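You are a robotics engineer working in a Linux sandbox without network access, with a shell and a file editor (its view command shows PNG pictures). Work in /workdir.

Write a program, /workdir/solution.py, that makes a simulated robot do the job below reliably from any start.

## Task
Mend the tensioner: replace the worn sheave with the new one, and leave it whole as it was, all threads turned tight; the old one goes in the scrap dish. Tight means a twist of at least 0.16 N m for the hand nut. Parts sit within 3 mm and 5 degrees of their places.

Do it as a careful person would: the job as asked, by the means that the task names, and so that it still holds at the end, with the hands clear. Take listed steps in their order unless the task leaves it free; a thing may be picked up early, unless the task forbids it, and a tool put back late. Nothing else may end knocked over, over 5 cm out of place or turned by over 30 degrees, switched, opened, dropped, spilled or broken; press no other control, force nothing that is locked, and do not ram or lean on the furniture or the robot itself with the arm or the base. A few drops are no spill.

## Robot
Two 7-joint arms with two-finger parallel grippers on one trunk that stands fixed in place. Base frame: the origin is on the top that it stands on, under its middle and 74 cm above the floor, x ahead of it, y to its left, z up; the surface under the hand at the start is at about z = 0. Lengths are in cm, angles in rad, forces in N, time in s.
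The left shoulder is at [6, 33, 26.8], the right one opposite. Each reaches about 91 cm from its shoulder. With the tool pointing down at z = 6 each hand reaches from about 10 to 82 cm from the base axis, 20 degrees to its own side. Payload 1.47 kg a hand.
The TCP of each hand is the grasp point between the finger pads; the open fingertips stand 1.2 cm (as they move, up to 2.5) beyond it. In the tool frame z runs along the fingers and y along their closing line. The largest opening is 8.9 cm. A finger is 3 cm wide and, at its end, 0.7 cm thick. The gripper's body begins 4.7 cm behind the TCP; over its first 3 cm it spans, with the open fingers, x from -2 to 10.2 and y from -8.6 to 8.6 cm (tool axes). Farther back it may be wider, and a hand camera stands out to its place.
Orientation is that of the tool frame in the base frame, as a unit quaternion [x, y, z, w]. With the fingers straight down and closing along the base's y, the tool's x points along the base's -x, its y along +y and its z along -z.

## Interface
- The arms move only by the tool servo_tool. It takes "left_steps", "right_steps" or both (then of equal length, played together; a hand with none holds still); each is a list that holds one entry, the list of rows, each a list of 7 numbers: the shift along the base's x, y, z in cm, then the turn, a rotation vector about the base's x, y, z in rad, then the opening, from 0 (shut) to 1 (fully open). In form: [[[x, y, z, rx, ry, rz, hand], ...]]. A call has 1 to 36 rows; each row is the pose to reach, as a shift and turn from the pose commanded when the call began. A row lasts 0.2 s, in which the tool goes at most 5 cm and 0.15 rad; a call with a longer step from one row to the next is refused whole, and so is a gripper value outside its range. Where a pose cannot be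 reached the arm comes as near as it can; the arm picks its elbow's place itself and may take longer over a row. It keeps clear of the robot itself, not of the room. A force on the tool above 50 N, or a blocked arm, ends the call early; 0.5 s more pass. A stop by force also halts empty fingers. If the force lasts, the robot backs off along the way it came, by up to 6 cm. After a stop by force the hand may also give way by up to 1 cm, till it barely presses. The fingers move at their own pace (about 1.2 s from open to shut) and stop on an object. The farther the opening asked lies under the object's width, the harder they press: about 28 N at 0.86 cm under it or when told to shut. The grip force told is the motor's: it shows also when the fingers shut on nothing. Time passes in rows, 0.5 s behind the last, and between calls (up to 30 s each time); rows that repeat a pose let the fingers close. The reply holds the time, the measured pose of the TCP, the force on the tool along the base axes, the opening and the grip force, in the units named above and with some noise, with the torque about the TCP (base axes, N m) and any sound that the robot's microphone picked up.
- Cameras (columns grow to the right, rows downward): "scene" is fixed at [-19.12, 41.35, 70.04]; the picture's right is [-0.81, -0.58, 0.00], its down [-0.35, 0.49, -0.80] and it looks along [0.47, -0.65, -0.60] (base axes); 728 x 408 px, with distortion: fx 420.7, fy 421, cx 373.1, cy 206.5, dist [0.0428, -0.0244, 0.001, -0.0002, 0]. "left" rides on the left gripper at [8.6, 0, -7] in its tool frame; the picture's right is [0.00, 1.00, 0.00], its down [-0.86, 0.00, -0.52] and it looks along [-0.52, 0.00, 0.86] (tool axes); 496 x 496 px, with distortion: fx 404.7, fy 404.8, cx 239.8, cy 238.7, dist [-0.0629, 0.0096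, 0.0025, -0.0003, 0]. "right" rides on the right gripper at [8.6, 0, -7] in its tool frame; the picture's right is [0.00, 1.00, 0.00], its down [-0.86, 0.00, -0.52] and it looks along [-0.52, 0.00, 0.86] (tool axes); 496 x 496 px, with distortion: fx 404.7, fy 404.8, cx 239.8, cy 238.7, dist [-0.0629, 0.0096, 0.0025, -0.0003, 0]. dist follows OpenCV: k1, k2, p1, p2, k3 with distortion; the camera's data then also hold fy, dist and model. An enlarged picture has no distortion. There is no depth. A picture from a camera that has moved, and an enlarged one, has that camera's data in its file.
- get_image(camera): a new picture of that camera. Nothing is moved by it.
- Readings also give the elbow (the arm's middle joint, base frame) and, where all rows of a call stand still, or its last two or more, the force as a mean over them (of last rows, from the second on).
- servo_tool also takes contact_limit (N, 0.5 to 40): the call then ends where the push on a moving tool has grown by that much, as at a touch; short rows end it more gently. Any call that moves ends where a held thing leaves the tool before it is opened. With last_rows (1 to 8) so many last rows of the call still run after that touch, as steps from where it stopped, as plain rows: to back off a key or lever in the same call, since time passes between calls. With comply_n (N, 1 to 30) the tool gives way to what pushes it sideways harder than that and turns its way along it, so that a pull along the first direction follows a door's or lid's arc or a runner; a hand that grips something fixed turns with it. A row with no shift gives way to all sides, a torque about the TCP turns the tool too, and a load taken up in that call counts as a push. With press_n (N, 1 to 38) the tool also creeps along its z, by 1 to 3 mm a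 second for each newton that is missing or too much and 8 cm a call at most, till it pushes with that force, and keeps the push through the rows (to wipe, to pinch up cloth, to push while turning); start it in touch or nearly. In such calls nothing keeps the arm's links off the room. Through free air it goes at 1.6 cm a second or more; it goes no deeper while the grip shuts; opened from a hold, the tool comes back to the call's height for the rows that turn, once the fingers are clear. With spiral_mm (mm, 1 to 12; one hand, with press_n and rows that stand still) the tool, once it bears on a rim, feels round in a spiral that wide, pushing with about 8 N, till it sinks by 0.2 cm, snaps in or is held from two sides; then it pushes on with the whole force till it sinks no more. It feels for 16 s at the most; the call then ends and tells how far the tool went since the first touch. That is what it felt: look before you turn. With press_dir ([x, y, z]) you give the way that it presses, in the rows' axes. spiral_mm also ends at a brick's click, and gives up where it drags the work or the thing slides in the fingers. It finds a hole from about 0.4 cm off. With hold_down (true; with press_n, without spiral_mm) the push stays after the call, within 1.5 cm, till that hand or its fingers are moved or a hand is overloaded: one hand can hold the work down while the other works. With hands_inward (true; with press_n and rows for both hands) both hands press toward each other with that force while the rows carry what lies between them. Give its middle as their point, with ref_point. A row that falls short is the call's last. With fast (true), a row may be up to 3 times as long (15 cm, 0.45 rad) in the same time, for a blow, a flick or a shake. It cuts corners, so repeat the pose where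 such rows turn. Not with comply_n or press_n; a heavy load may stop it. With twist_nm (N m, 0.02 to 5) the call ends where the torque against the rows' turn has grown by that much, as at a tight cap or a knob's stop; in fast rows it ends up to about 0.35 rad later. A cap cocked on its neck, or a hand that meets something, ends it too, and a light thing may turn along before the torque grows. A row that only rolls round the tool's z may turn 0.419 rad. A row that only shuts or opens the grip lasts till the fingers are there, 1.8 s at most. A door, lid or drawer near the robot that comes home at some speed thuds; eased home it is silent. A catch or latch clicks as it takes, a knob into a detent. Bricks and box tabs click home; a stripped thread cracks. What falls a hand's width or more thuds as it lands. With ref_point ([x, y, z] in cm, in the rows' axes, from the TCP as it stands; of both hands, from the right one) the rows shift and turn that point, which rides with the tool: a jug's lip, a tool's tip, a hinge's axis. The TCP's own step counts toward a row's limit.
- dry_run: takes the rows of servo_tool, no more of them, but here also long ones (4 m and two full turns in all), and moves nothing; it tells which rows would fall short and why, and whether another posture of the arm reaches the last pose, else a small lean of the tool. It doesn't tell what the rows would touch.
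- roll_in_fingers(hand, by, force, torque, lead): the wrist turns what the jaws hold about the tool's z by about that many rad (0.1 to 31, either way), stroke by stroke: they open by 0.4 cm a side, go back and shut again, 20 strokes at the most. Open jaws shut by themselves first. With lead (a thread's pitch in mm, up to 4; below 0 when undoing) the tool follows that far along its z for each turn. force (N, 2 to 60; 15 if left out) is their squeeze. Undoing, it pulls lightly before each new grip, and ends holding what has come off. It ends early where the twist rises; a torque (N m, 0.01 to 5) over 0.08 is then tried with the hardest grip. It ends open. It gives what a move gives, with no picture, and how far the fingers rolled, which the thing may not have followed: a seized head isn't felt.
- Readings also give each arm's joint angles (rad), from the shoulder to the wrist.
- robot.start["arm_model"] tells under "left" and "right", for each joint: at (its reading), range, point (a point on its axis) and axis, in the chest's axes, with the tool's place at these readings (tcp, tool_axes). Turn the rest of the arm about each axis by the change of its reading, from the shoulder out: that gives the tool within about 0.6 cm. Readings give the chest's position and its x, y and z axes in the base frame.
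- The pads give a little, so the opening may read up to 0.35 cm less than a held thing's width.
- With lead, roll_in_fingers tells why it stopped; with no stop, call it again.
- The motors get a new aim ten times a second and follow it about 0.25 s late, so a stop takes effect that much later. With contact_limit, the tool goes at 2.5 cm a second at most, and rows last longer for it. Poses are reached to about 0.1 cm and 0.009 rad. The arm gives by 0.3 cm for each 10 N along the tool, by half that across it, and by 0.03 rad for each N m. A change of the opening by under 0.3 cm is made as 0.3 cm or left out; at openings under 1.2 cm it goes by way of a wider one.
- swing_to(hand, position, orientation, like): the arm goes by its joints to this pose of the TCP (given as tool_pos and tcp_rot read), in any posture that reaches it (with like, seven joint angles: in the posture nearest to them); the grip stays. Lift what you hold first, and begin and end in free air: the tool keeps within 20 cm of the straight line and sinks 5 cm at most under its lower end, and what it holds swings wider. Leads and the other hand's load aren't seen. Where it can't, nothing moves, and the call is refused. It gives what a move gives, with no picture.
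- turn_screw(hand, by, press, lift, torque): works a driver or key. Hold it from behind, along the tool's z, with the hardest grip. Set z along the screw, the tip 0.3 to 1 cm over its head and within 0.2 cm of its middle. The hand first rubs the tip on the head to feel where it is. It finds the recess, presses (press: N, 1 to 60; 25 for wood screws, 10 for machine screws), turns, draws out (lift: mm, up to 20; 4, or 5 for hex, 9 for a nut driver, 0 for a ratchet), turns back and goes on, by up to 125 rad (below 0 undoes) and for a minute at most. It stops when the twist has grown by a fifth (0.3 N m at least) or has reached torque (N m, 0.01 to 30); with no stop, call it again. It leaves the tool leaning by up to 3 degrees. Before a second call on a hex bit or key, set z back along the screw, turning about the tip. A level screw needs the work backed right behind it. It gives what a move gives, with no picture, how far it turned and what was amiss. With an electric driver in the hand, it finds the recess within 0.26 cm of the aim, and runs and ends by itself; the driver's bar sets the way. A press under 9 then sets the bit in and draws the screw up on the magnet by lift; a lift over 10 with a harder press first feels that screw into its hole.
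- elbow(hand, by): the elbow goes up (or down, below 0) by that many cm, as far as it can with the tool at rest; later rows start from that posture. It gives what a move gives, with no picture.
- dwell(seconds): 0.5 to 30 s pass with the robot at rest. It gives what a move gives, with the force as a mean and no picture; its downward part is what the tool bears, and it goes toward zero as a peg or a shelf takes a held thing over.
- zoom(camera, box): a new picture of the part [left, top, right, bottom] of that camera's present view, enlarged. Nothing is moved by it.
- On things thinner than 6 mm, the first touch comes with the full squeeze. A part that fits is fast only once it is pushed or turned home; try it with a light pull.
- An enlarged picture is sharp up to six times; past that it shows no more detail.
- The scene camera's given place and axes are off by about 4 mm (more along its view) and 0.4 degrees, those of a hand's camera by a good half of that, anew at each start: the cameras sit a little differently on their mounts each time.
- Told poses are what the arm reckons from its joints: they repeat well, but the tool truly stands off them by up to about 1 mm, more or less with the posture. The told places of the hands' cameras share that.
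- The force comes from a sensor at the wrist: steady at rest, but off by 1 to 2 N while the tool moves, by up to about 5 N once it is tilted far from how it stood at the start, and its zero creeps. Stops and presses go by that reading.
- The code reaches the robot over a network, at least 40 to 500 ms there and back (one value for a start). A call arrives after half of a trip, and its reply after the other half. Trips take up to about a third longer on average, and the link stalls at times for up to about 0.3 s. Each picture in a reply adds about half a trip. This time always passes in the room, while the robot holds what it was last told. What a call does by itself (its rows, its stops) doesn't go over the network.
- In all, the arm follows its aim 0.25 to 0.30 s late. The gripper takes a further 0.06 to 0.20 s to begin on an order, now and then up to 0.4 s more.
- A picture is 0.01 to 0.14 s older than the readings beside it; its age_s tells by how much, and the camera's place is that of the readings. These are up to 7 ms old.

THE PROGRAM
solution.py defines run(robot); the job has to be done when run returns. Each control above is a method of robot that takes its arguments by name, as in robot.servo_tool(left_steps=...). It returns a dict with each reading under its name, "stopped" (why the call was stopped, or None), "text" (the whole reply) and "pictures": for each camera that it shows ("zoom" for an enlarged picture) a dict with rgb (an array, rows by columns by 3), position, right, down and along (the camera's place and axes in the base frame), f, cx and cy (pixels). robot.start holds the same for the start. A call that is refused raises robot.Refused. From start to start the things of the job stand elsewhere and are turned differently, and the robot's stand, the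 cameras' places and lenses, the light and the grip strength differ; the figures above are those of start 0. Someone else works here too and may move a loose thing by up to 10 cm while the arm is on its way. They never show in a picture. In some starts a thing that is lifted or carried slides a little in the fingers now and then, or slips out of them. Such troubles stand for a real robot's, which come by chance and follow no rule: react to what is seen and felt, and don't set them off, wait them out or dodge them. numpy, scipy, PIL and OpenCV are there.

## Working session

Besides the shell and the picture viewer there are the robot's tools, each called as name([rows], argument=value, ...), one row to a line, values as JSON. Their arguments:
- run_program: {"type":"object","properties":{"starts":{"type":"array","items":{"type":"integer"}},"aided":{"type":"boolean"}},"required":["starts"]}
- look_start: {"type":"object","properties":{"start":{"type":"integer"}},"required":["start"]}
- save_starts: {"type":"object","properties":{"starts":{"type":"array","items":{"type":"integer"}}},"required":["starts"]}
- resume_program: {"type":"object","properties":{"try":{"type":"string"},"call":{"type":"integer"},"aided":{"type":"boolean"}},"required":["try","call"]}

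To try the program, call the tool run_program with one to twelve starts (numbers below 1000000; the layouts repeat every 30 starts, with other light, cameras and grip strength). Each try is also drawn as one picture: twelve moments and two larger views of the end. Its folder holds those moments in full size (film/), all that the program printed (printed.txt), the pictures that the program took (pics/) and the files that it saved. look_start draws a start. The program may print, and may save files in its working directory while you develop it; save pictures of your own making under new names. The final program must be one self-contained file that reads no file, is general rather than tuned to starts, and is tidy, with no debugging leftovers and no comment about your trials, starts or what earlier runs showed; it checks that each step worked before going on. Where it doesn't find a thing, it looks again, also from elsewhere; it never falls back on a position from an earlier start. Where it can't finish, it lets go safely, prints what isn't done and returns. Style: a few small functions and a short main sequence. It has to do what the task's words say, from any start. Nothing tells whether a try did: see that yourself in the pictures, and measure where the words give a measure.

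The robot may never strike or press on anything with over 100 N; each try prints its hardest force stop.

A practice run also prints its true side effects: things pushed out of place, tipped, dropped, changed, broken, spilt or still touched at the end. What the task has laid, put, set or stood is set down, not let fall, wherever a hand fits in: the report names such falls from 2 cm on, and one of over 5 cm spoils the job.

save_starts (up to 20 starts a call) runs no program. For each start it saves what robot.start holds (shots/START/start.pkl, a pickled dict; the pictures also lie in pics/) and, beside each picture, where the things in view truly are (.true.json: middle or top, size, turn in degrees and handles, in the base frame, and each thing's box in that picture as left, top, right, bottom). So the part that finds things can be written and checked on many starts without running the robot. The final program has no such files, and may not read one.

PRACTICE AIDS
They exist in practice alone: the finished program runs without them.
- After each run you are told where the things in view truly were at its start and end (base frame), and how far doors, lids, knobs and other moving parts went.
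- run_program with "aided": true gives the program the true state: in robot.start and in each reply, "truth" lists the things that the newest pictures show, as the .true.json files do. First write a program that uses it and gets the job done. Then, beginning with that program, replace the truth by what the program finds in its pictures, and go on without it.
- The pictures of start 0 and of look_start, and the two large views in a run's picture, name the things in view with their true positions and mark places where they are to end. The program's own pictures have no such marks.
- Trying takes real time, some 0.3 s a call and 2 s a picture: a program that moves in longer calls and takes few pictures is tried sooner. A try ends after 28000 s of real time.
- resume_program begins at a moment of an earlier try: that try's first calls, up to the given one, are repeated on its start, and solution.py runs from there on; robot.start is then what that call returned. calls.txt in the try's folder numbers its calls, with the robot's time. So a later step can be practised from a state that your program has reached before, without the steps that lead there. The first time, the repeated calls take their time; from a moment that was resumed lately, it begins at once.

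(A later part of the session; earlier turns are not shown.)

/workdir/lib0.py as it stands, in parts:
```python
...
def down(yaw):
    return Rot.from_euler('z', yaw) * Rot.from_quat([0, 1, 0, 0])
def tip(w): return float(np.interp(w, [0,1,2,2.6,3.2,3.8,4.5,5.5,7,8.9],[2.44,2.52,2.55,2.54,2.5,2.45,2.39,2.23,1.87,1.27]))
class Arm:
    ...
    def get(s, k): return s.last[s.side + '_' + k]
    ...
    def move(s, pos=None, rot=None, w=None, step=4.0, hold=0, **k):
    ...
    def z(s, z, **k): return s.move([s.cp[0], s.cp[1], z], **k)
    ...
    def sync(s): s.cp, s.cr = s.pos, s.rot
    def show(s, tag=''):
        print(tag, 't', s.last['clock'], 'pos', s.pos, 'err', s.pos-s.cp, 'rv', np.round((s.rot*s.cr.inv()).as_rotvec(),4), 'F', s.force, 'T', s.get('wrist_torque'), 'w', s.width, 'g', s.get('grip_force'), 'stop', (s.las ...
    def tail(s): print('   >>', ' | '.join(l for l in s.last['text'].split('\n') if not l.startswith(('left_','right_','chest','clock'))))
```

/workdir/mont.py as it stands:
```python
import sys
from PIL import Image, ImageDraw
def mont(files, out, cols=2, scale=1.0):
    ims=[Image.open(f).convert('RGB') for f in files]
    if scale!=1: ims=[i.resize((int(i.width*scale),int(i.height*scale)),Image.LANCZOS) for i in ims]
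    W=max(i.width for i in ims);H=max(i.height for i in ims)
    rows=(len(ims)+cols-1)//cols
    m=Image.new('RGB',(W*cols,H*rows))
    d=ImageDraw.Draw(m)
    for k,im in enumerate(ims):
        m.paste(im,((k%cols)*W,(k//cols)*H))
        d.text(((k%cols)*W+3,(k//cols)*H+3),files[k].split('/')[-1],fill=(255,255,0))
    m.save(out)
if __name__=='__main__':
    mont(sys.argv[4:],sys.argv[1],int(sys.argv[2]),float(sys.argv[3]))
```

```bash
cd /workdir; cut -c1-130 runs/005_start0/printed.txt | head -33; python3 mont.py /tmp/a.png 2 1 $(ls runs/005_start0/pics/*.png | grep -v 000_)
```

```text
move t 4.3 pos [ 28.07 -32.96  30.  ] err [0.07 0.04 0.  ] rv [-0.002  0.    -0.002] F [-0.2 -0.1  0. ] T [0.02, -0.04, 0.01] w 8.
   dwell t 5.5 pos [ 28.1  -33.    30.02] err [0.1  0.   0.02] rv [ 0.     0.    -0.002] F [-0.1 -0.2  0.1] T [0.03, -0.03, 0.0] w
   dwell t 7.2 pos [ 28.1  -33.    30.02] err [0.1  0.   0.02] rv [ 0.     0.    -0.002] F [-0.2  0.   0. ] T [0.0, -0.04, 0.01] w
   dwell t 10.8 pos [ 28.1  -33.    30.02] err [0.1  0.   0.02] rv [ 0.     0.    -0.002] F [-0.2 -0.1  0.2] T [0.02, -0.05, 0.01]
move t 12.6 pos [ 27.97 -14.95  21.94] err [-0.03  0.05 -0.06] rv [-0.006  0.    -0.002] F [ 0.  -0.2  0.1] T [0.04, -0.01, 0.01] 
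   dwell t 13.8 pos [ 27.99 -14.98  21.98] err [-0.01  0.02 -0.02] rv [ 0.     0.    -0.002] F [0.2 0.2 0.2] T [-0.01, 0.01, 0.0] 
   dwell t 15.4 pos [ 27.99 -14.98  21.98] err [-0.01  0.02 -0.02] rv [ 0.     0.    -0.002] F [0.2 0.1 0.4] T [0.0, 0.01, 0.0] w 
   dwell t 19.1 pos [ 27.99 -14.98  21.98] err [-0.01  0.02 -0.02] rv [ 0.     0.    -0.002] F [0.2 0.1 0.4] T [0.0, 0.01, 0.0] w 
move t 20.1 pos [ 28.04 -14.99  18.99] err [ 0.04  0.01 -0.01] rv [-0.002  0.002  0.   ] F [-0.2  0.1 -0.1] T [0.0, -0.02, 0.01] w
   dwell t 21.2 pos [ 28.07 -15.01  19.  ] err [ 0.07 -0.01  0.  ] rv [ 0.     0.    -0.002] F [ 0.  -0.1  0.1] T [0.02, -0.01, 0.
   dwell t 22.9 pos [ 28.07 -15.01  19.  ] err [ 0.07 -0.01  0.  ] rv [ 0.     0.    -0.002] F [ 0.  -0.1  0.1] T [0.03, 0.0, 0.0]
   dwell t 26.6 pos [ 28.07 -15.01  19.  ] err [ 0.07 -0.01  0.  ] rv [ 0.     0.    -0.002] F [-0.1  0.   0.1] T [0.01, -0.03, 0.
move t 27.6 pos [ 28.13 -14.93  18.99] err [ 0.03  0.07 -0.01] rv [ 0.     0.    -0.002] F [-0.3 -0.1  0.1] T [0.04, -0.07, 0.0] w
   dwell t 28.8 pos [ 28.12 -14.93  18.99] err [ 0.02  0.07 -0.01] rv [ 0.     0.    -0.002] F [-0.3 -0.2  0.2] T [0.05, -0.07, 0.
   dwell t 30.4 pos [ 28.12 -14.93  18.99] err [ 0.02  0.07 -0.01] rv [ 0.     0.    -0.002] F [-0.2 -0.1  0.1] T [0.03, -0.04, 0.
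   dwell t 34.1 pos [ 28.12 -14.93  18.99] err [ 0.02  0.07 -0.01] rv [ 0.     0.    -0.002] F [-0.3 -0.2 -0.1] T [0.06, -0.06, 0.
move t 35.0 pos [ 28.2  -15.04  18.99] err [ 0.1   0.06 -0.01] rv [ 0.     0.    -0.002] F [-0.2  0.2  0. ] T [-0.01, -0.06, 0.01]
   dwell t 36.2 pos [ 28.2  -15.03  18.98] err [ 0.1   0.07 -0.02] rv [ 0.     0.    -0.002] F [-0.1  0.1 -0.2] T [0.01, -0.03, 0.
   dwell t 37.9 pos [ 28.2  -15.03  18.98] err [ 0.1   0.07 -0.02] rv [ 0.     0.    -0.002] F [0.  0.1 0. ] T [0.01, -0.03, 0.01]
   dwell t 41.6 pos [ 28.2  -15.03  18.98] err [ 0.1   0.07 -0.02] rv [ 0.     0.    -0.002] F [ 0.   0.2 -0.1] T [0.0, -0.03, 0.0
move t 42.6 pos [ 28.1  -15.11  19.09] err [ 0.   -0.01 -0.01] rv [ 0.     0.    -0.002] F [-0.2 -0.1 -0.2] T [0.03, -0.05, 0.01] 
   dwell t 43.8 pos [ 28.11 -15.11  19.09] err [ 0.01 -0.01 -0.01] rv [ 0.     0.    -0.002] F [-0.3  0.  -0.2] T [0.02, -0.06, 0.
   dwell t 45.5 pos [ 28.11 -15.11  19.09] err [ 0.01 -0.01 -0.01] rv [ 0.     0.    -0.002] F [-0.2 -0.1 -0.2] T [0.03, -0.05, 0.
   dwell t 49.1 pos [ 28.11 -15.11  19.09] err [ 0.01 -0.01 -0.01] rv [ 0.     0.    -0.002] F [-0.3  0.  -0.3] T [0.03, -0.06, 0.
move t 52.2 pos [ 28.07 -15.02  21.99] err [ 0.07 -0.02 -0.01] rv [0.001 0.004 0.004] F [0.1 0.2 0. ] T [-0.01, 0.0, 0.0] w 8.88 g
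   dwell t 53.5 pos [ 28.07 -15.    21.97] err [ 0.07  0.   -0.03] rv [0.001 0.004 0.001] F [-0.1  0.2 -0.2] T [0.0, -0.03, 0.0] w
   dwell t 55.2 pos [ 28.07 -15.    21.97] err [ 0.07  0.   -0.03] rv [0.003 0.006 0.001] F [0.2 0.4 0. ] T [-0.04, 0.02, 0.0] w 8
   dwell t 58.9 pos [ 28.07 -15.    21.97] err [ 0.07  0.   -0.03] rv [0.003 0.006 0.001] F [0.  0.4 0. ] T [-0.03, -0.02, 0.0] w 
move t 62.0 pos [ 28.05 -14.95  22.01] err [0.05 0.05 0.01] rv [-0.    -0.002  0.   ] F [0.1 0.  0. ] T [0.01, -0.02, 0.01] w 8.88
   dwell t 63.2 pos [ 28.04 -14.99  21.99] err [ 0.04  0.01 -0.01] rv [-0.    -0.002  0.004] F [0.  0.1 0.2] T [-0.01, -0.02, 0.01
   dwell t 64.9 pos [ 28.05 -14.99  21.99] err [ 0.05  0.01 -0.01] rv [-0.    -0.002  0.004] F [ 0.1  0.1 -0.1] T [-0.01, 0.0, 0.0
   dwell t 68.6 pos [ 28.05 -14.99  21.99] err [ 0.05  0.01 -0.01] rv [-0.    -0.002  0.004] F [0.  0.1 0. ] T [0.0, -0.02, 0.0] w
at cap t 71.7 pos [ 28.05 -14.98  17.45] err [0.05  0.02  0.012] rv [-0.002  0.     0.004] F [-0.1  0.3  0.2] T [-0.03, -0.02, 0.0
```

View /tmp/a.png

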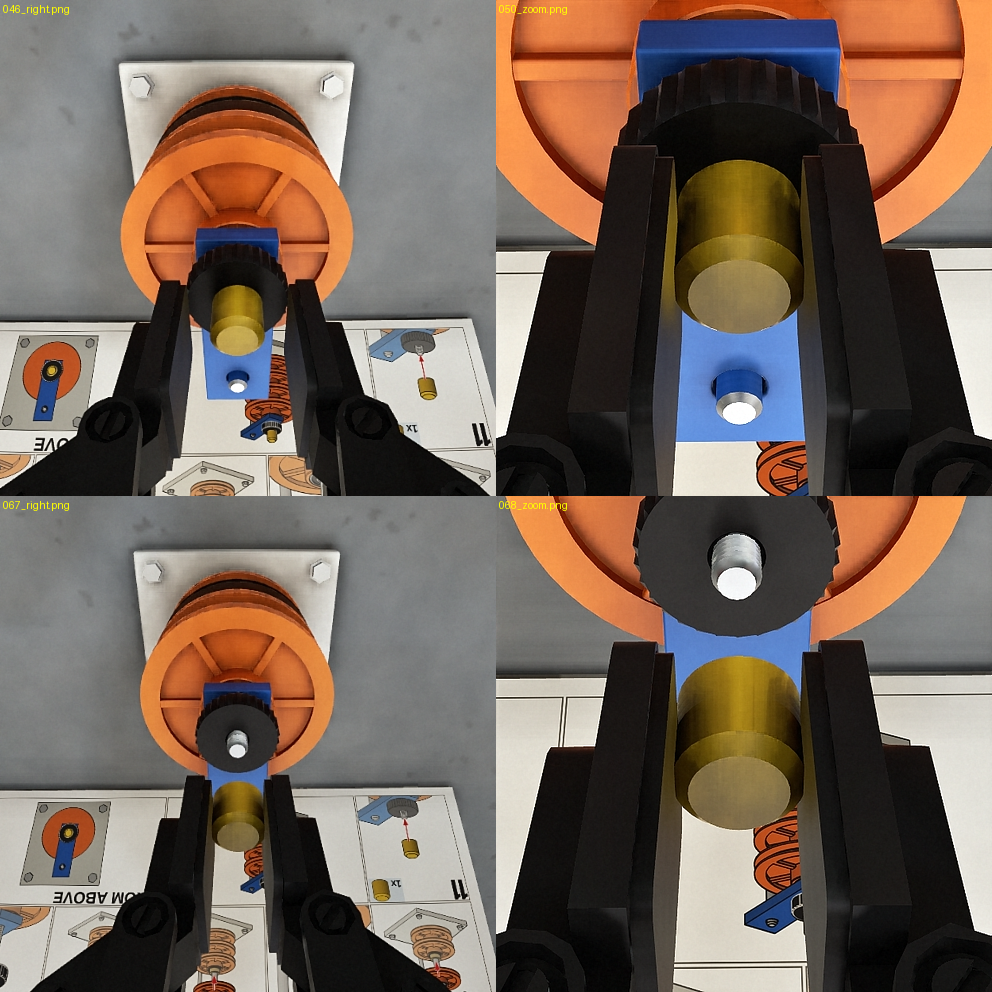

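```bash
cd /workdir; cat > kin.py <<'EOF'
import numpy as np, pickle
from scipy.spatial.transform import Rotation as Rot
from scipy.optimize import least_squares
np.set_printoptions(precision=2, suppress=True, linewidth=200)
st=pickle.load(open('shots/0/start.pkl','rb'))
class K:
    def __init__(s,side):
        m=st['arm_model'][side]; s.m=m
        s.at=np.array(m['at']); s.rng=np.array(m['range']); s.pt=np.array(m['point'])+[0,0,26.8]; s.ax=np.array(m['axis'])
        s.tcp=np.array(m['tcp'])+[0,0,26.8]; s.R=np.array(m['tool_axes']).T
    def fk(s,q):
        R=np.eye(3); t=np.zeros(3); pts=[]; axs=[]
        for i in range(7):
            pts.append(R@s.pt[i]+t); axs.append(R@s.ax[i])
            Ri=Rot.from_rotvec(s.ax[i]/np.linalg.norm(s.ax[i])*(q[i]-s.at[i])).as_matrix()
            t=R@(s.pt[i]-Ri@s.pt[i])+t; R=R@Ri
        return R@s.tcp+t, R@s.R, np.array(pts), np.array(axs)
if __name__=='__main__':
    for side in ('left','right'):
        k=K(side); p,R,pts,axs=k.fk(np.zeros(7)); print(side,p,R,pts,axs,sep='\n')
EOF
python3 kin.py
cat > e3.py <<'EOF'
def lean(az, th):
    """tool whose top leans towards azimuth az, camera on the far (upper) side"""
    return Rot.from_euler('z', az) * Rot.from_euler('y', th) * down(np.pi)
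def dry(a, pos, rot, yawturn=None):
    d = np.array(pos)-a.cp; rv = (rot*a.cr.inv()).as_rotvec()
    n=12
    r = a.r.dry_run(**{a.side+'_steps': [[[*map(float,d*i/n), *map(float,rv*i/n), 1] for i in range(1,n+1)]]})
    return r
def run(robot):
    r = Arm(robot, 'right'); a = Arm(robot,'left')
    r.move([38,-58,38])
    az = np.radians(135)
    x = dry(a,[28,-15,25],lean(az,0)); print(x)
    x = dry(a,[28,-75,25],lean(az,0)); print(x)
    a.move([30,-10,35], down(np.radians(-90))); a.show(); a.tail(); print(a.get('joint angles'), a.get('elbow'))
    a.move([28,-15,25], down(np.radians(-180))); a.show(); a.tail(); print(a.get('joint angles'), a.get('elbow'))
    a.move([28,-15,25], lean(az,0)); a.show(); a.tail(); print(a.get('joint angles'), a.get('elbow'))
    robot.get_image(camera='scene')
    robot.get_image(camera='left')
    a.move([28,-15,25], lean(az,0.6), w=4); a.show(); a.tail(); print(a.get('joint angles'), a.get('elbow'))
    robot.get_image(camera='scene')
    robot.get_image(camera='left')
    robot.zoom(camera='scene', box=[260,60,460,260])
EOF
cat lib0.py e3.py > solution.py
```

```text
left
[ -4.09  32.99 115.04]
[[-1. -0. -0.]
 [ 0. -1. -0.]
 [-0. -0.  1.]]
[[  6.    33.    26.8 ]
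 [  6.    33.    26.8 ]
 [  6.    33.    56.11]
 [ 11.25  33.    56.11]
 [  3.5   33.    90.36]
 [  3.5   33.    90.36]
 [ -4.09  33.   100.06]]
[[ 0.  0. -1.]
 [ 0.  1.  0.]
 [ 0.  0. -1.]
 [ 0.  1. -0.]
 [ 0.  0. -1.]
 [ 0.  1.  0.]
 [ 0.  0. -1.]]
right
[ -4.09 -33.01 115.02]
[[-1. -0.  0.]
 [ 0. -1. -0.]
 [ 0. -0.  1.]]
[[  6.   -33.    26.8 ]
 [  6.   -33.    26.8 ]
 [  6.   -33.    56.1 ]
 [ 11.25 -33.    56.1 ]
 [  3.51 -33.    90.34]
 [  3.51 -33.    90.34]
 [ -4.09 -33.01 100.04]]
[[ 0.  0.  1.]
 [ 0.  1.  0.]
 [-0. -0.  1.]
 [ 0.  1.  0.]
 [ 0. -0.  1.]
 [ 0.  1.  0.]
 [ 0. -0.  1.]]
```

run_program(starts=[17])

```text
start 17: the program ran to its end; ended at 15 s after 12 calls; force stops 0; side effects: none; picture: runs/006_start17/film.png
truly, at the start (base frame, cm): line sheave middle [28.0, -15.0, 3.1], turned -90.0 degrees; new sheave middle [35.3, 22.3, 0.9], turned -141.0 degrees; line sheave middle [28.0, -15.0, 8.5], turned -90.0 degrees; line sheave middle [28.0, -15.0, 11.2], turned -90.0 degrees; guard link middle [30.8, -15.0, 12.4], turned -90.0 degrees; hand nut middle [28.0, -15.0, 13.7], turned -90.0 degrees; thread cap middle [28.0, -15.0, 15.3], turned -90.0 degrees; worn sheave middle [28.0, -15.0, 5.8], turned -90.0 degrees; scrap dish inside top [29.0, -50.0, 0.4], turned -90.0 degrees; leaflet middle [52.4, -10.9, 13.3], turned -94.0 degrees; scrap dish middle [29.0, -50.0, 1.5], turned -90.0 degrees
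truly, at the end (base frame, cm): line sheave middle [28.0, -15.0, 3.1], turned -90.0 degrees; new sheave middle [35.3, 22.3, 0.9], turned -141.0 degrees; line sheave middle [28.0, -15.0, 8.5], turned -90.0 degrees; line sheave middle [28.0, -15.0, 11.2], turned -90.0 degrees; guard link middle [30.8, -15.0, 12.4], turned -90.0 degrees; hand nut middle [28.0, -15.0, 13.7], turned -90.0 degrees; thread cap middle [28.0, -15.0, 15.3], turned -90.0 degrees; worn sheave middle [28.0, -15.0, 5.8], turned -90.0 degrees; scrap dish inside top [29.0, -50.0, 0.4], turned -90.0 degrees; leaflet middle [52.4, -10.9, 13.3], turned -94.0 degrees; scrap dish middle [29.0, -50.0, 1.5], turned -90.0 degrees
{'stopped': None, 'text': 'every row is in reach', 'every row is in reach': '', 'pictures': {}}
{'stopped': None, 'text': 'left hand would fall short: row 4, 5, 6, 7, 8, 9, 10, 11, 12 (row 4: the arm is stretched; short by 2.1 cm and 0.017 rad; no clear posture reaches the last pose from here)', 'left hand would fall short': 'row 4, 5, 6, 7, 8, 9, 10, 11, 12 (row 4: the arm is stretched; short by 2.1 cm and 0.017 rad; no clear posture reaches the last pose from here)', 'pictures': {}}
 t 7.7 pos [ 30.01 -10.01  35.03] err [ 0.01 -0.01  0.03] rv [-0.004  0.001 -0.003] F [-0.2 -0.1  0.2] T [0.01, -0.02, 0.0] w 8.88 g 0.1 stop 
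   >> left joints allow a turn about the tool's z of: [0.175, -6.283]
[-0.007, 1.063, 2.004, 1.543, -1.03, 1.957, -2.957] [30.6, 28.42, 42.99]
 t 8.9 pos [ 29.77 -10.76  33.08] err [1.77 4.24 8.08] rv [0.009 0.002 1.317] F [0.  0.1 0.1] T [-0.01, -0.01, 0.01] w 8.88 g 0.1 stop 
   >> left hand out of reach, approached as far as the arm can: row 3 (row 3: joint 7 at its end (1 is at the shoulder); short by 0.8 cm and 0.14 rad) | left joints allow a turn about the tool's z of: [0.0, -6.109]
[0.344, 1.534, 2.428, 1.531, -1.548, 2.431, -3.06] [32.29, 19.89, 31.81]
 t 12.9 pos [ 29.7  -10.71  33.09] err [1.7  4.29 8.09] rv [-0.008 -0.002  1.314] F [ 0.1 -0.2 -0.1] T [0.03, 0.01, 0.0] w 8.88 g 0.0 stop 
   >> left joints allow a turn about the tool's z of: [2.269, -3.665]
[0.325, 1.529, 2.414, 1.553, -1.536, 2.41, -0.702] [32.48, 20.39, 31.99]
 t 14.6 pos [ 29.74 -10.73  33.17] err [1.74 4.27 8.17] rv [-0.537  0.529  1.081] F [ 0.8 -0.3  0.2] T [0.0, 0.06, -0.02] w 4.04 g 0.1 stop 
   >> left joints allow a turn about the tool's z of: [2.269, -4.014]
[0.072, 1.712, 2.384, 2.213, -1.892, 2.155, -0.696] [35.19, 27.29, 26.39]
```

```bash
cd /workdir; cat >> lib0.py <<'EOF'
def lean(az, th):
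    """tool whose top leans towards azimuth az, camera on the far (upper) side"""
    return Rot.from_euler('z', az) * Rot.from_euler('y', th) * down(0)
def exact(a, tol=0.025, n=4):
    want = a.cp.copy()
    for i in range(n):
        e = a.pos - want
        if np.abs(e).max() < tol: break
        a.move(a.cp - e, hold=1)
    return want
EOF
cat > e3.py <<'EOF'
def run(robot):
    r = Arm(robot, 'right'); a = Arm(robot,'left')
    r.move([38,-58,38])
    az = np.radians(135)
    def J(t): a.show(t); a.tail(); print(a.get('joint angles'), a.get('elbow'))
    a.move([28,-15,25], lean(az,0)); J('a')
    a.move([28,-15,25], lean(az,0.6), w=4); J('b')
    robot.get_image(camera='scene')
    robot.get_image(camera='left')
    robot.zoom(camera='scene', box=[260,60,460,260])
    a.move([28,-15,25], lean(az,0), w=3); J('c')
    a.z(14.9+tip(1.6), step=1, hold=2); a.show('at cap')
    a.move(w=0.6); a.show('grip cap')
    a.z(19, step=0.2); a.z(21)
    a.move([25,0,21]); a.z(3.6); a.z(2.7, step=0.1, contact_limit=3); J('set cap')
    a.move(w=3); a.z(21); a.move([28,-15,21], w=4.6)
    robot.zoom(camera='left', box=[140,160,340,360])
    a.z(13.25+tip(3.4), step=1, hold=2); J('at nut')
    robot.get_image(camera='left')
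    for i in range(3):
        a.last = robot.roll_in_fingers(hand='left', by=-6.28, force=30, lead=-1.25); J('roll')
        print(a.last.get('truth'))
        robot.zoom(camera='left', box=[140,220,340,420])
EOF
cat lib0.py e3.py > solution.py
```

```text
(no output)
```

run_program(starts=[17], aided=true)

```text
start 17: the program ran to its end; ended at 152 s after 26 calls; force stops 0; side effects: none; picture: runs/007_start17/film.png
truly, at the start (base frame, cm): line sheave middle [28.0, -15.0, 3.1], turned -90.0 degrees; new sheave middle [35.3, 22.3, 0.9], turned -141.0 degrees; line sheave middle [28.0, -15.0, 8.5], turned -90.0 degrees; line sheave middle [28.0, -15.0, 11.2], turned -90.0 degrees; guard link middle [30.8, -15.0, 12.4], turned -90.0 degrees; hand nut middle [28.0, -15.0, 13.7], turned -90.0 degrees; thread cap middle [28.0, -15.0, 15.3], turned -90.0 degrees; worn sheave middle [28.0, -15.0, 5.8], turned -90.0 degrees; scrap dish inside top [29.0, -50.0, 0.4], turned -90.0 degrees; leaflet middle [52.4, -10.9, 13.3], turned -94.0 degrees; scrap dish middle [29.0, -50.0, 1.5], turned -90.0 degrees
truly, at the end (base frame, cm): line sheave middle [28.0, -15.0, 3.1], turned -90.0 degrees; new sheave middle [35.3, 22.3, 0.9], turned -141.0 degrees; line sheave middle [28.0, -15.0, 8.5], turned -90.0 degrees; line sheave middle [28.0, -15.0, 11.2], turned -90.0 degrees; guard link middle [30.8, -15.0, 12.4], turned -90.0 degrees; hand nut middle [28.0, -15.0, 14.1], turned -90.0 degrees; thread cap middle [25.0, 0.0, 0.8], turned -90.0 degrees; worn sheave middle [28.0, -15.0, 5.8], turned -90.0 degrees; scrap dish inside top [29.0, -50.0, 0.4], turned -90.0 degrees; leaflet middle [52.4, -10.9, 13.3], turned -94.0 degrees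; scrap dish middle [29.0, -50.0, 1.5], turned -90.0 degrees
], 'size': [2.8, 8.8, 0.8], 'yaw': -90.0, 'tilt': 3, 'foot_top_z': [11.8, 13.1]}, {'name': 'hand nut', 'centre': [28.0, -15.0, 14.0], 'size': [3.4, 3.4, 1.4], 'yaw': -90.0, 'tilt': 0, 'foot_top_z': [13.3, 14.7]}, {'name': 'thread cap', 'centre': [25.0, 0.0, 0.8], 'size': [1.6, 1.6, 1.6], 'yaw': -90.0, 'tilt': 0, 'foot_top_z': [0.0, 1.6]}, {'name': 'worn sheave', 'centre': [28.0, -15.0, 5.8], 'size': [9.0, 9.0, 1.8], 'yaw': -90.0, 'tilt': 0, 'foot_top_z': [4.9, 6.7]}, {'name': 'scrap dish inside', 'top': [29.0, -50.0, 0.4], 'size': [13.4, 13.4], 'yaw': -90.0}, {'name': 'leaflet', 'centre': [52.4, -10.9, 13.3], 'size': [42.0, 19.3, 26.5], 'yaw': -94.0, 'tilt': 0, 'foot_top_z': [0.0, 26.5]}, {'name': 'scrap dish', 'centre': [29.0, -50.0, 1.5], 'size': [14.0, 14.0, 3.0], 'yaw': -90.0, 'tilt': 0, 'foot_top_z': [0.0, 3.0]}]
roll t 151.7 pos [ 27.97 -14.94  16.16] err [-0.03   0.06   0.427] rv [ 0.002 -0.016 -0.011] F [ 0.  -0.2  0.2] T [0.02, 0.0, 0.01] w 5.08 g 0.1 stop 
   >> fingers rolled: -6.283 | strokes: 4
[0.749, 0.276, 0.433, 1.92, -0.159, 0.97, 0.459] [13.69, 22.8, 53.7]
[{'name': 'line sheave', 'centre': [28.0, -15.0, 3.1], 'size': [9.0, 9.0, 1.8], 'yaw': -90.0, 'tilt': 0, 'foot_top_z': [2.2, 4.0]}, {'name': 'new sheave', 'centre': [35.3, 22.3, 0.9], 'size': [9.0, 9.0, 1.8], 'yaw': -141.0, 'tilt': 0, 'foot_top_z': [0.0, 1.8]}, {'name': 'line sheave', 'centre': [28.0, -15.0, 8.5], 'size': [9.0, 9.0, 1.8], 'yaw': -90.0, 'tilt': 0, 'foot_top_z': [7.6, 9.4]}, {'name': 'line sheave', 'centre': [28.0, -15.0, 11.2], 'size': [9.0, 9.0, 1.8], 'yaw': -90.0, 'tilt': 1, 'foot_top_z': [10.3, 12.2]}, {'name': 'guard link', 'centre': [30.8, -15.0, 12.4], 'size': [2.8, 8.8, 0.8], 'yaw': -90.0, 'tilt': 3, 'foot_top_z': [11.8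, 13.1]}, {'name': 'hand nut', 'centre': [28.0, -15.0, 14.1], 'size': [3.4, 3.4, 1.4], 'yaw': -90.0, 'tilt': 0, 'foot_top_z': [13.4, 14.8]}, {'name': 'thread cap', 'centre': [25.0, 0.0, 0.8], 'size': [1.6, 1.6, 1.6], 'yaw': -90.0, 'tilt': 0, 'foot_top_z': [0.0, 1.6]}, {'name': 'worn sheave', 'centre': [28.0, -15.0, 5.8], 'size': [9.0, 9.0, 1.8], 'yaw': -90.0, 'tilt': 0, 'foot_top_z': [4.9, 6.7]}, {'name': 'scrap dish inside', 'top': [29.0, -50.0, 0.4], 'size': [13.4, 13.4], 'yaw': -90.0}, {'name': 'leaflet', 'centre': [52.4, -10.9, 13.3], 'size': [42.0, 19.3, 26.5], 'yaw': -94.0, 'tilt': 0, 'foot_top_z': [0.0, 26.5]}, {'name': 'scrap dish', 'centre': [29.0, -50.0, 1.5], 'size': [14.0, 14.0, 3.0], 'yaw': -90.0, 'tilt': 0, 'foot_top_z': [0.0, 3.0]}]
```

```bash
cd /workdir; grep -v "^\[{" runs/007_start17/printed.txt | cut -c1-230; python3 mont.py /tmp/a.png 3 0.9 $(ls runs/007_start17/pics/*.png | grep -v 000_)
```

```text
a t 5.9 pos [ 28.01 -15.03  25.02] err [ 0.01 -0.03  0.02] rv [0.004 0.    0.004] F [ 0.1 -0.2  0.1] T [0.02, 0.0, -0.01] w 8.88 g 0.1 stop 
   >> left joints allow a turn about the tool's z of: [3.491, -2.618]
[0.969, 0.188, 0.19, 1.747, -0.038, 1.213, 0.386] [11.2, 23.71, 54.59]
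b t 7.5 pos [ 28.   -14.98  25.05] err [0.   0.02 0.05] rv [ 0.    -0.002 -0.003] F [ 0.7 -0.3  0.1] T [0.0, 0.04, -0.01] w 4.04 g 0.1 stop 
   >> left joints allow a turn about the tool's z of: [3.84, -2.269]
[0.939, -0.129, 0.23, 2.334, -0.485, 0.412, 0.782] [5.79, 31.2, 56.5]
c t 9.3 pos [ 27.96 -14.96  25.05] err [-0.04  0.04  0.05] rv [ 0.001  0.002 -0.001] F [ 0.1 -0.5  0.4] T [0.06, 0.01, 0.0] w 3.04 g 0.0 stop 
   >> left joints allow a turn about the tool's z of: [3.491, -2.618]
[0.962, 0.183, 0.195, 1.756, -0.035, 1.208, 0.38] [11.1, 23.9, 54.69]
at cap t 11.9 pos [ 28.   -14.97  17.42] err [ 0.     0.03  -0.018] rv [-0.    -0.    -0.001] F [ 0.  -0.1  0.1] T [0.01, 0.0, 0.0] w 3.04 g 0.1 stop 
grip cap t 13.3 pos [ 28.01 -14.96  17.43] err [ 0.01   0.04  -0.008] rv [-0.    -0.    -0.001] F [0.4 0.4 0.3] T [0.01, 0.01, 0.01] w 1.6 g 23.3 stop 
set cap t 21.8 pos [25.04  0.01  2.95] err [0.04 0.01 0.  ] rv [-0.002  0.001 -0.001] F [-0.2 -0.2  0.5] T [0.01, -0.02, 0.01] w 1.6 g 23.9 stop stopped in row 10 (left hand): the force on the tool changed
   >> left joints allow a turn about the tool's z of: [3.491, -2.793] | stopped in row 10 (left hand): the force on the tool changed by as much as was asked; the commanded pose now lies on the row's line, as far along as the tool 
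[0.93, 0.122, 0.113, 2.576, -0.03, 0.443, 0.283] [10.79, 25.62, 55.18]
at nut t 29.7 pos [ 27.98 -14.94  15.75] err [-0.02   0.06   0.017] rv [ 0.003 -0.003  0.001] F [-0.1  0.   0.3] T [-0.01, -0.02, 0.0] w 4.6 g 0.1 stop 
   >> left joints allow a turn about the tool's z of: [4.014, -2.793]
[0.942, 0.269, 0.216, 1.918, -0.073, 0.963, 0.408] [12.59, 22.12, 53.7]
roll t 75.9 pos [ 28.02 -14.95  15.87] err [0.02  0.05  0.137] rv [ 0.001  0.002 -0.011] F [ 0.1 -0.2  0. ] T [0.03, 0.02, 0.0] w 5.08 g 0.1 stop 
   >> fingers rolled: -6.283 | strokes: 5
[0.831, 0.276, 0.335, 1.915, -0.11, 0.969, 0.421] [13.31, 22.4, 53.61]
roll t 113.6 pos [ 28.03 -14.97  15.98] err [0.03  0.03  0.247] rv [-0.002 -0.004 -0.016] F [-0.1 -0.3  0.3] T [0.04, -0.01, 0.01] w 5.08 g 0.0 stop 
   >> fingers rolled: -6.283 | strokes: 4
[0.773, 0.279, 0.4, 1.916, -0.134, 0.969, 0.435] [13.7, 22.7, 53.62]
roll t 151.7 pos [ 27.97 -14.94  16.16] err [-0.03   0.06   0.427] rv [ 0.002 -0.016 -0.011] F [ 0.  -0.2  0.2] T [0.02, 0.0, 0.01] w 5.08 g 0.1 stop 
   >> fingers rolled: -6.283 | strokes: 4
[0.749, 0.276, 0.433, 1.92, -0.159, 0.97, 0.459] [13.69, 22.8, 53.7]
```

View /tmp/a.png

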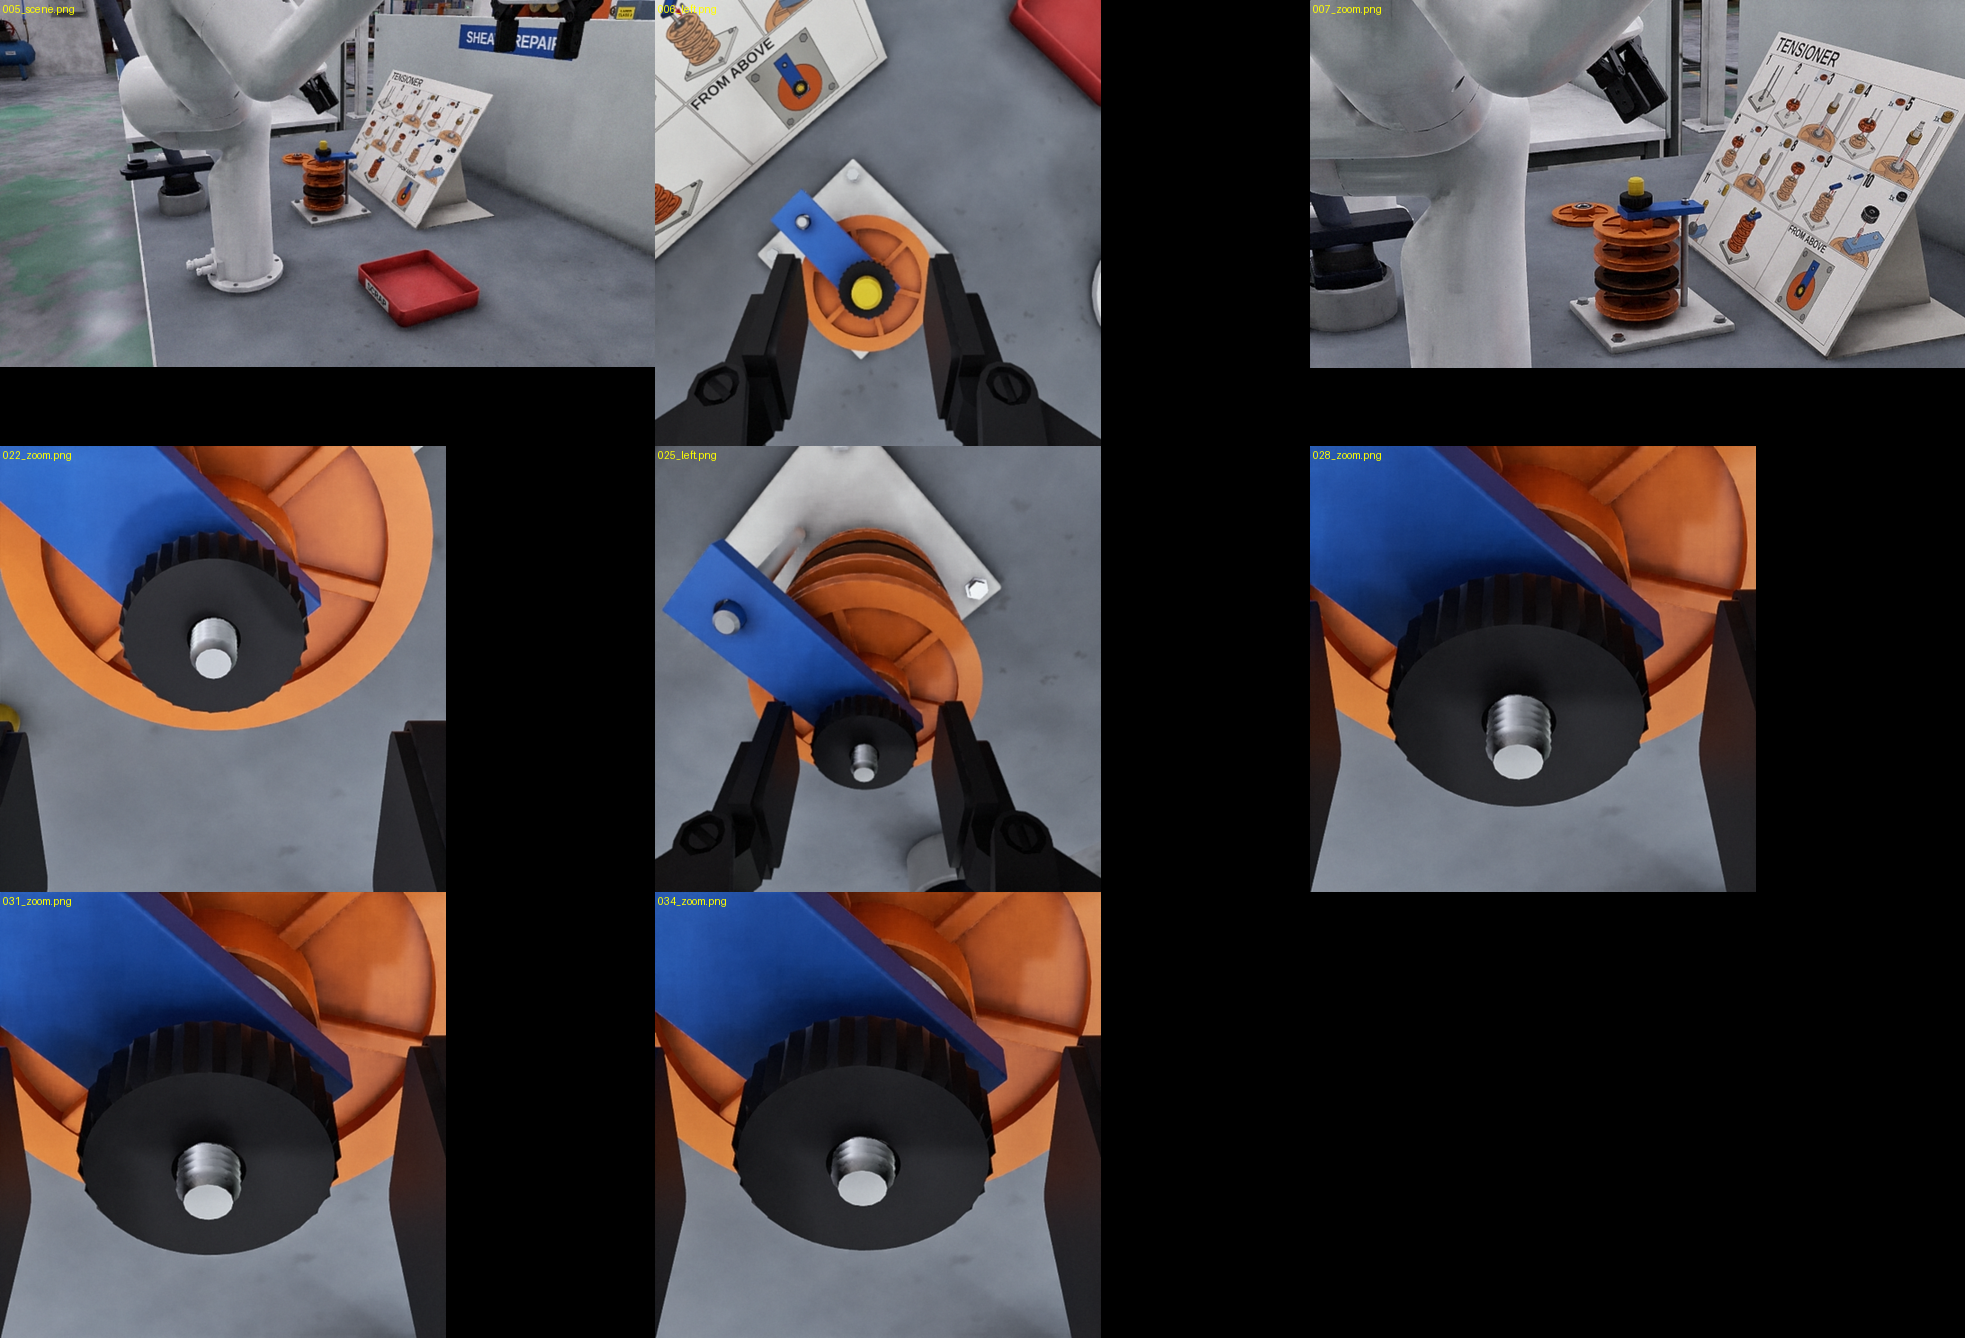

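```bash
cd /workdir; tail -5 runs/007_start17/calls.txt; cat >> lib0.py <<'EOF'
def T(res, *names):
    return [(t['name'], t.get('centre'), t['yaw'], t.get('tilt')) for t in (res.get('truth') or []) if any(n in t['name'] for n in names)]
EOF
cat > e4.py <<'EOF'
def run(robot):
    a = Arm(robot,'left')
    az = np.radians(135)
    def J(t): a.show(t); a.tail(); print(a.get('joint angles'), a.get('elbow'))
    for i in range(12):
        a.sync(); a.grip = a.width/8.9
        a.move([28,-15,a.cp[2]], lean(az,0))
        a.last = robot.roll_in_fingers(hand='left', by=-12.56, force=30, lead=-1.25); J('roll')
        z = robot.zoom(camera='left', box=[140,220,340,420]); print(T(z,'nut'))
        if a.width < 3.7: break
EOF
cat lib0.py e4.py > solution.py
```

```text
22 75.9 s zoom
23 113.6 s roll_in_fingers
24 113.7 s zoom
25 151.7 s roll_in_fingers
26 151.7 s zoom
```

resume_program(try="runs/007_start17", call=26, aided=true)

```text
start 17: the program ran to its end; ended at 256 s after 6 calls; force stops 0; side effects: sheave nut is still touched; picture: runs/008_start17/film.png
truly, at the start (base frame, cm): line sheave middle [28.0, -15.0, 3.1], turned -90.0 degrees; new sheave middle [35.3, 22.3, 0.9], turned -141.0 degrees; line sheave middle [28.0, -15.0, 8.5], turned -90.0 degrees; line sheave middle [28.0, -15.0, 11.2], turned -90.0 degrees; guard link middle [30.8, -15.0, 12.4], turned -90.0 degrees; hand nut middle [28.0, -15.0, 13.7], turned -90.0 degrees; thread cap middle [28.0, -15.0, 15.3], turned -90.0 degrees; worn sheave middle [28.0, -15.0, 5.8], turned -90.0 degrees; scrap dish inside top [29.0, -50.0, 0.4], turned -90.0 degrees; leaflet middle [52.4, -10.9, 13.3], turned -94.0 degrees; scrap dish middle [29.0, -50.0, 1.5], turned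 -90.0 degrees
truly, at the end (base frame, cm): line sheave middle [28.0, -15.0, 3.1], turned -90.0 degrees; new sheave middle [35.3, 22.3, 0.9], turned -141.0 degrees; line sheave middle [28.0, -15.0, 8.5], turned -90.0 degrees; line sheave middle [28.0, -15.0, 11.2], turned -90.0 degrees; guard link middle [30.8, -15.0, 12.4], turned -90.0 degrees; hand nut middle [28.0, -15.0, 15.0], turned 41.0 degrees; thread cap middle [25.0, 0.0, 0.8], turned -90.0 degrees; worn sheave middle [28.0, -15.0, 5.8], turned -90.0 degrees; scrap dish inside top [29.0, -50.0, 0.4], turned -90.0 degrees; leaflet middle [52.4, -10.9, 13.3], turned -94.0 degrees; scrap dish middle [29.0, -50.0, 1.5], turned -90.0 degrees
roll t 218.2 pos [ 27.98 -14.95  16.47] err [-0.02  0.05  0.33] rv [-0.001 -0.013 -0.009] F [-0.1 -0.3  0.2] T [0.04, 0.0, 0.01] w 5.08 g 0.0 stop 
   >> fingers rolled: -12.566 | strokes: 6
[0.721, 0.276, 0.461, 1.915, -0.161, 0.979, 0.463] [13.81, 23.01, 53.68]
[('hand nut', [28.0, -15.0, 14.3], -90.0, 0)]
roll t 255.7 pos [ 28.04 -14.89  17.16] err [0.04 0.11 0.69] rv [ 0.006 -0.005  2.276] F [-0.2 -0.5 -0.1] T [0.07, -0.03, 0.01] w 3.41 g 27.7 stop it has come off its thread and is still held
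   >> fingers rolled: -8.552 | strokes: 4 | stopped: it has come off its thread and is still held
[0.955, 0.253, 0.201, 1.894, -0.058, 1.007, 2.67] [12.3, 22.3, 53.91]
[('hand nut', [28.0, -15.0, 15.0], 41.0, 0)]
```

```bash
cd /workdir; tail -3 runs/008_start17/calls.txt; cat > e5.py <<'EOF'
def run(robot):
    a = Arm(robot,'left'); a.grip = 2.4/8.9
    az = np.radians(135)
    def J(t): a.show(t)
    def Z(box=[140,220,340,420], *n):
        z = robot.zoom(camera='left', box=box); print(T(z,*n)); return z
    a.z(21, step=0.5); J('up')
    a.move([28,-15,22], lean(az,0)); Z([140,220,340,420],'nut')
    a.move([20,6,22]); a.z(3.6); a.z(2.2, step=0.1, contact_limit=3); J('set nut')
    a.move(w=5); a.z(22)
    # link: fingers across its width, at its middle
    a.move([30.8,-15,22], lean(np.pi,0), w=4.4); robot.get_image(camera='left')
    a.z(12.0+tip(2.8), step=1, hold=2); J('at link'); a.move(w=1.8); J('grip link'); robot.get_image(camera='left')
    for i in range(6):
        a.z(a.cp[2]+0.6, step=0.2, contact_limit=8); J('lift link')
    a.z(20); z=robot.get_image(camera='left'); print(T(z,'link'))
    a.move([33,6,20]); a.z(3.6); a.z(2.0, step=0.1, contact_limit=3); J('set link')
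    a.move(w=4.4); a.z(8); robot.get_image(camera='left'); a.z(22)
    a.move([28,-15,22], lean(az,0), w=4.6); Z([140,140,340,340],'sheave')
    a.move([28,-15,20], lean(az,0.6)); Z([140,220,340,420])
    robot.zoom(camera='scene', box=[290,130,380,230])
EOF
cat lib0.py e5.py > solution.py
```

```text
30 219.1 s servo_tool
31 255.7 s roll_in_fingers
32 255.8 s zoom
```

resume_program(try="runs/008_start17", call=32, aided=true)

```text
start 17: the program ran to its end; ended at 299 s after 33 calls; force stops 0; side effects: none; picture: runs/009_start17/film.png
truly, at the start (base frame, cm): line sheave middle [28.0, -15.0, 3.1], turned -90.0 degrees; new sheave middle [35.3, 22.3, 0.9], turned -141.0 degrees; line sheave middle [28.0, -15.0, 8.5], turned -90.0 degrees; line sheave middle [28.0, -15.0, 11.2], turned -90.0 degrees; guard link middle [30.8, -15.0, 12.4], turned -90.0 degrees; hand nut middle [28.0, -15.0, 13.7], turned -90.0 degrees; thread cap middle [28.0, -15.0, 15.3], turned -90.0 degrees; worn sheave middle [28.0, -15.0, 5.8], turned -90.0 degrees; scrap dish inside top [29.0, -50.0, 0.4], turned -90.0 degrees; leaflet middle [52.4, -10.9, 13.3], turned -94.0 degrees; scrap dish middle [29.0, -50.0, 1.5], turned -90.0 degrees
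truly, at the end (base frame, cm): line sheave middle [28.0, -15.0, 3.1], turned -90.0 degrees; new sheave middle [35.3, 22.3, 0.9], turned -141.0 degrees; line sheave middle [28.0, -15.0, 8.5], turned -90.0 degrees; line sheave middle [28.0, -15.0, 11.2], turned -90.0 degrees; guard link middle [33.0, 5.9, 0.4], turned -90.0 degrees; hand nut middle [19.9, 6.0, 0.7], turned -90.0 degrees; thread cap middle [25.0, 0.0, 0.8], turned -90.0 degrees; worn sheave middle [28.0, -15.0, 5.8], turned -90.0 degrees; scrap dish inside top [29.0, -50.0, 0.4], turned -90.0 degrees; leaflet middle [52.4, -10.9, 13.3], turned -94.0 degrees; scrap dish middle [29.0, -50.0, 1.5], turned -90.0 degrees
up t 258.0 pos [ 28.03 -14.88  20.98] err [-0.03  0.   -0.02] rv [0.    0.003 0.   ] F [-0.3 -0.3 -0.2] T [0.05, -0.04, 0.01] w 3.41 g 27.0 stop 
[('hand nut', [27.9, -15.1, 19.9], -90.0, 1)]
set nut t 268.1 pos [19.99  5.98  2.87] err [-0.01 -0.02  0.  ] rv [0.001 0.002 0.001] F [-0.4  0.   0.5] T [0.04, -0.02, 0.01] w 3.41 g 27.6 stop stopped in row 10 (left hand): the force on the tool changed
at link t 275.4 pos [ 30.82 -15.05  14.55] err [ 0.02  -0.05   0.023] rv [ 0.004 -0.002 -0.002] F [ 0.  -0.3  0.3] T [0.04, 0.01, 0.01] w 4.39 g 0.0 stop 
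grip link t 276.8 pos [ 30.82 -15.05  14.56] err [ 0.02  -0.05   0.033] rv [ 0.004 -0.002 -0.002] F [ 0.  -0.3  0.4] T [0.06, 0.01, 0.01] w 2.79 g 25.9 stop 
lift link t 278.1 pos [ 30.77 -15.    15.16] err [-0.03   0.     0.033] rv [ 0.004 -0.002 -0.002] F [-0.1 -0.4 -0.3] T [0.06, -0.02, 0.01] w 2.79 g 25.0 stop 
lift link t 279.2 pos [ 30.77 -15.    15.74] err [-0.03   0.     0.013] rv [ 0.004 -0.002 -0.002] F [-0.1 -0.4 -0.3] T [0.05, -0.01, 0.0] w 2.79 g 25.1 stop 
lift link t 280.6 pos [ 30.79 -15.02  16.37] err [-0.01  -0.02   0.043] rv [ 0.004 -0.002 -0.002] F [-0.1 -0.4 -0.4] T [0.05, -0.01, 0.0] w 2.79 g 25.2 stop 
lift link t 282.0 pos [ 30.78 -14.97  16.97] err [-0.02   0.03   0.043] rv [ 0.004 -0.002 -0.002] F [-0.2 -0.3 -0.6] T [0.03, -0.03, 0.01] w 2.79 g 25.5 stop 
lift link t 283.4 pos [ 30.82 -15.01  17.58] err [ 0.02  -0.01   0.053] rv [ 0.002 -0.002 -0.002] F [-0.3 -0.3 -0.3] T [0.05, -0.04, 0.0] w 2.79 g 25.7 stop 
lift link t 284.7 pos [ 30.8  -14.99  18.19] err [0.    0.01  0.063] rv [ 0.004 -0.002 -0.002] F [-0.1 -0.4 -0.6] T [0.05, -0.01, 0.0] w 2.79 g 25.2 stop 
[('guard link', [30.8, -15.1, 17.8], -90.0, 3)]
set link t 291.8 pos [33.01  6.02  2.8 ] err [0.01 0.02 0.  ] rv [ 0.004 -0.002 -0.002] F [-0.4  0.   0.7] T [0.1, -0.06, 0.03] w 2.79 g 25.9 stop stopped in row 12 (left hand): the force on the tool changed
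[('line sheave', [28.0, -15.0, 3.1], -90.0, 0), ('new sheave', [35.3, 22.3, 0.9], -141.0, 0), ('line sheave', [28.0, -15.0, 8.5], -90.0, 0), ('line sheave', [28.0, -15.0, 11.2], -90.0, 0), ('worn sheave', [28.0, -15.0, 5.8], -90.0, 0)]
[]
```

```bash
cd /workdir; python3 mont.py /tmp/a.png 3 1 $(ls runs/009_start17/pics/*.png | tail -7); ls runs/009_start17/pics/*.png | tail -7;  tail -2 runs/009_start17/calls.txt
```

```text
runs/009_start17/pics/056_left.png
runs/009_start17/pics/059_left.png
runs/009_start17/pics/068_left.png
runs/009_start17/pics/074_left.png
runs/009_start17/pics/077_zoom.png
runs/009_start17/pics/079_zoom.png
runs/009_start17/pics/080_zoom.png
64 299.0 s zoom
65 299.1 s zoom
```

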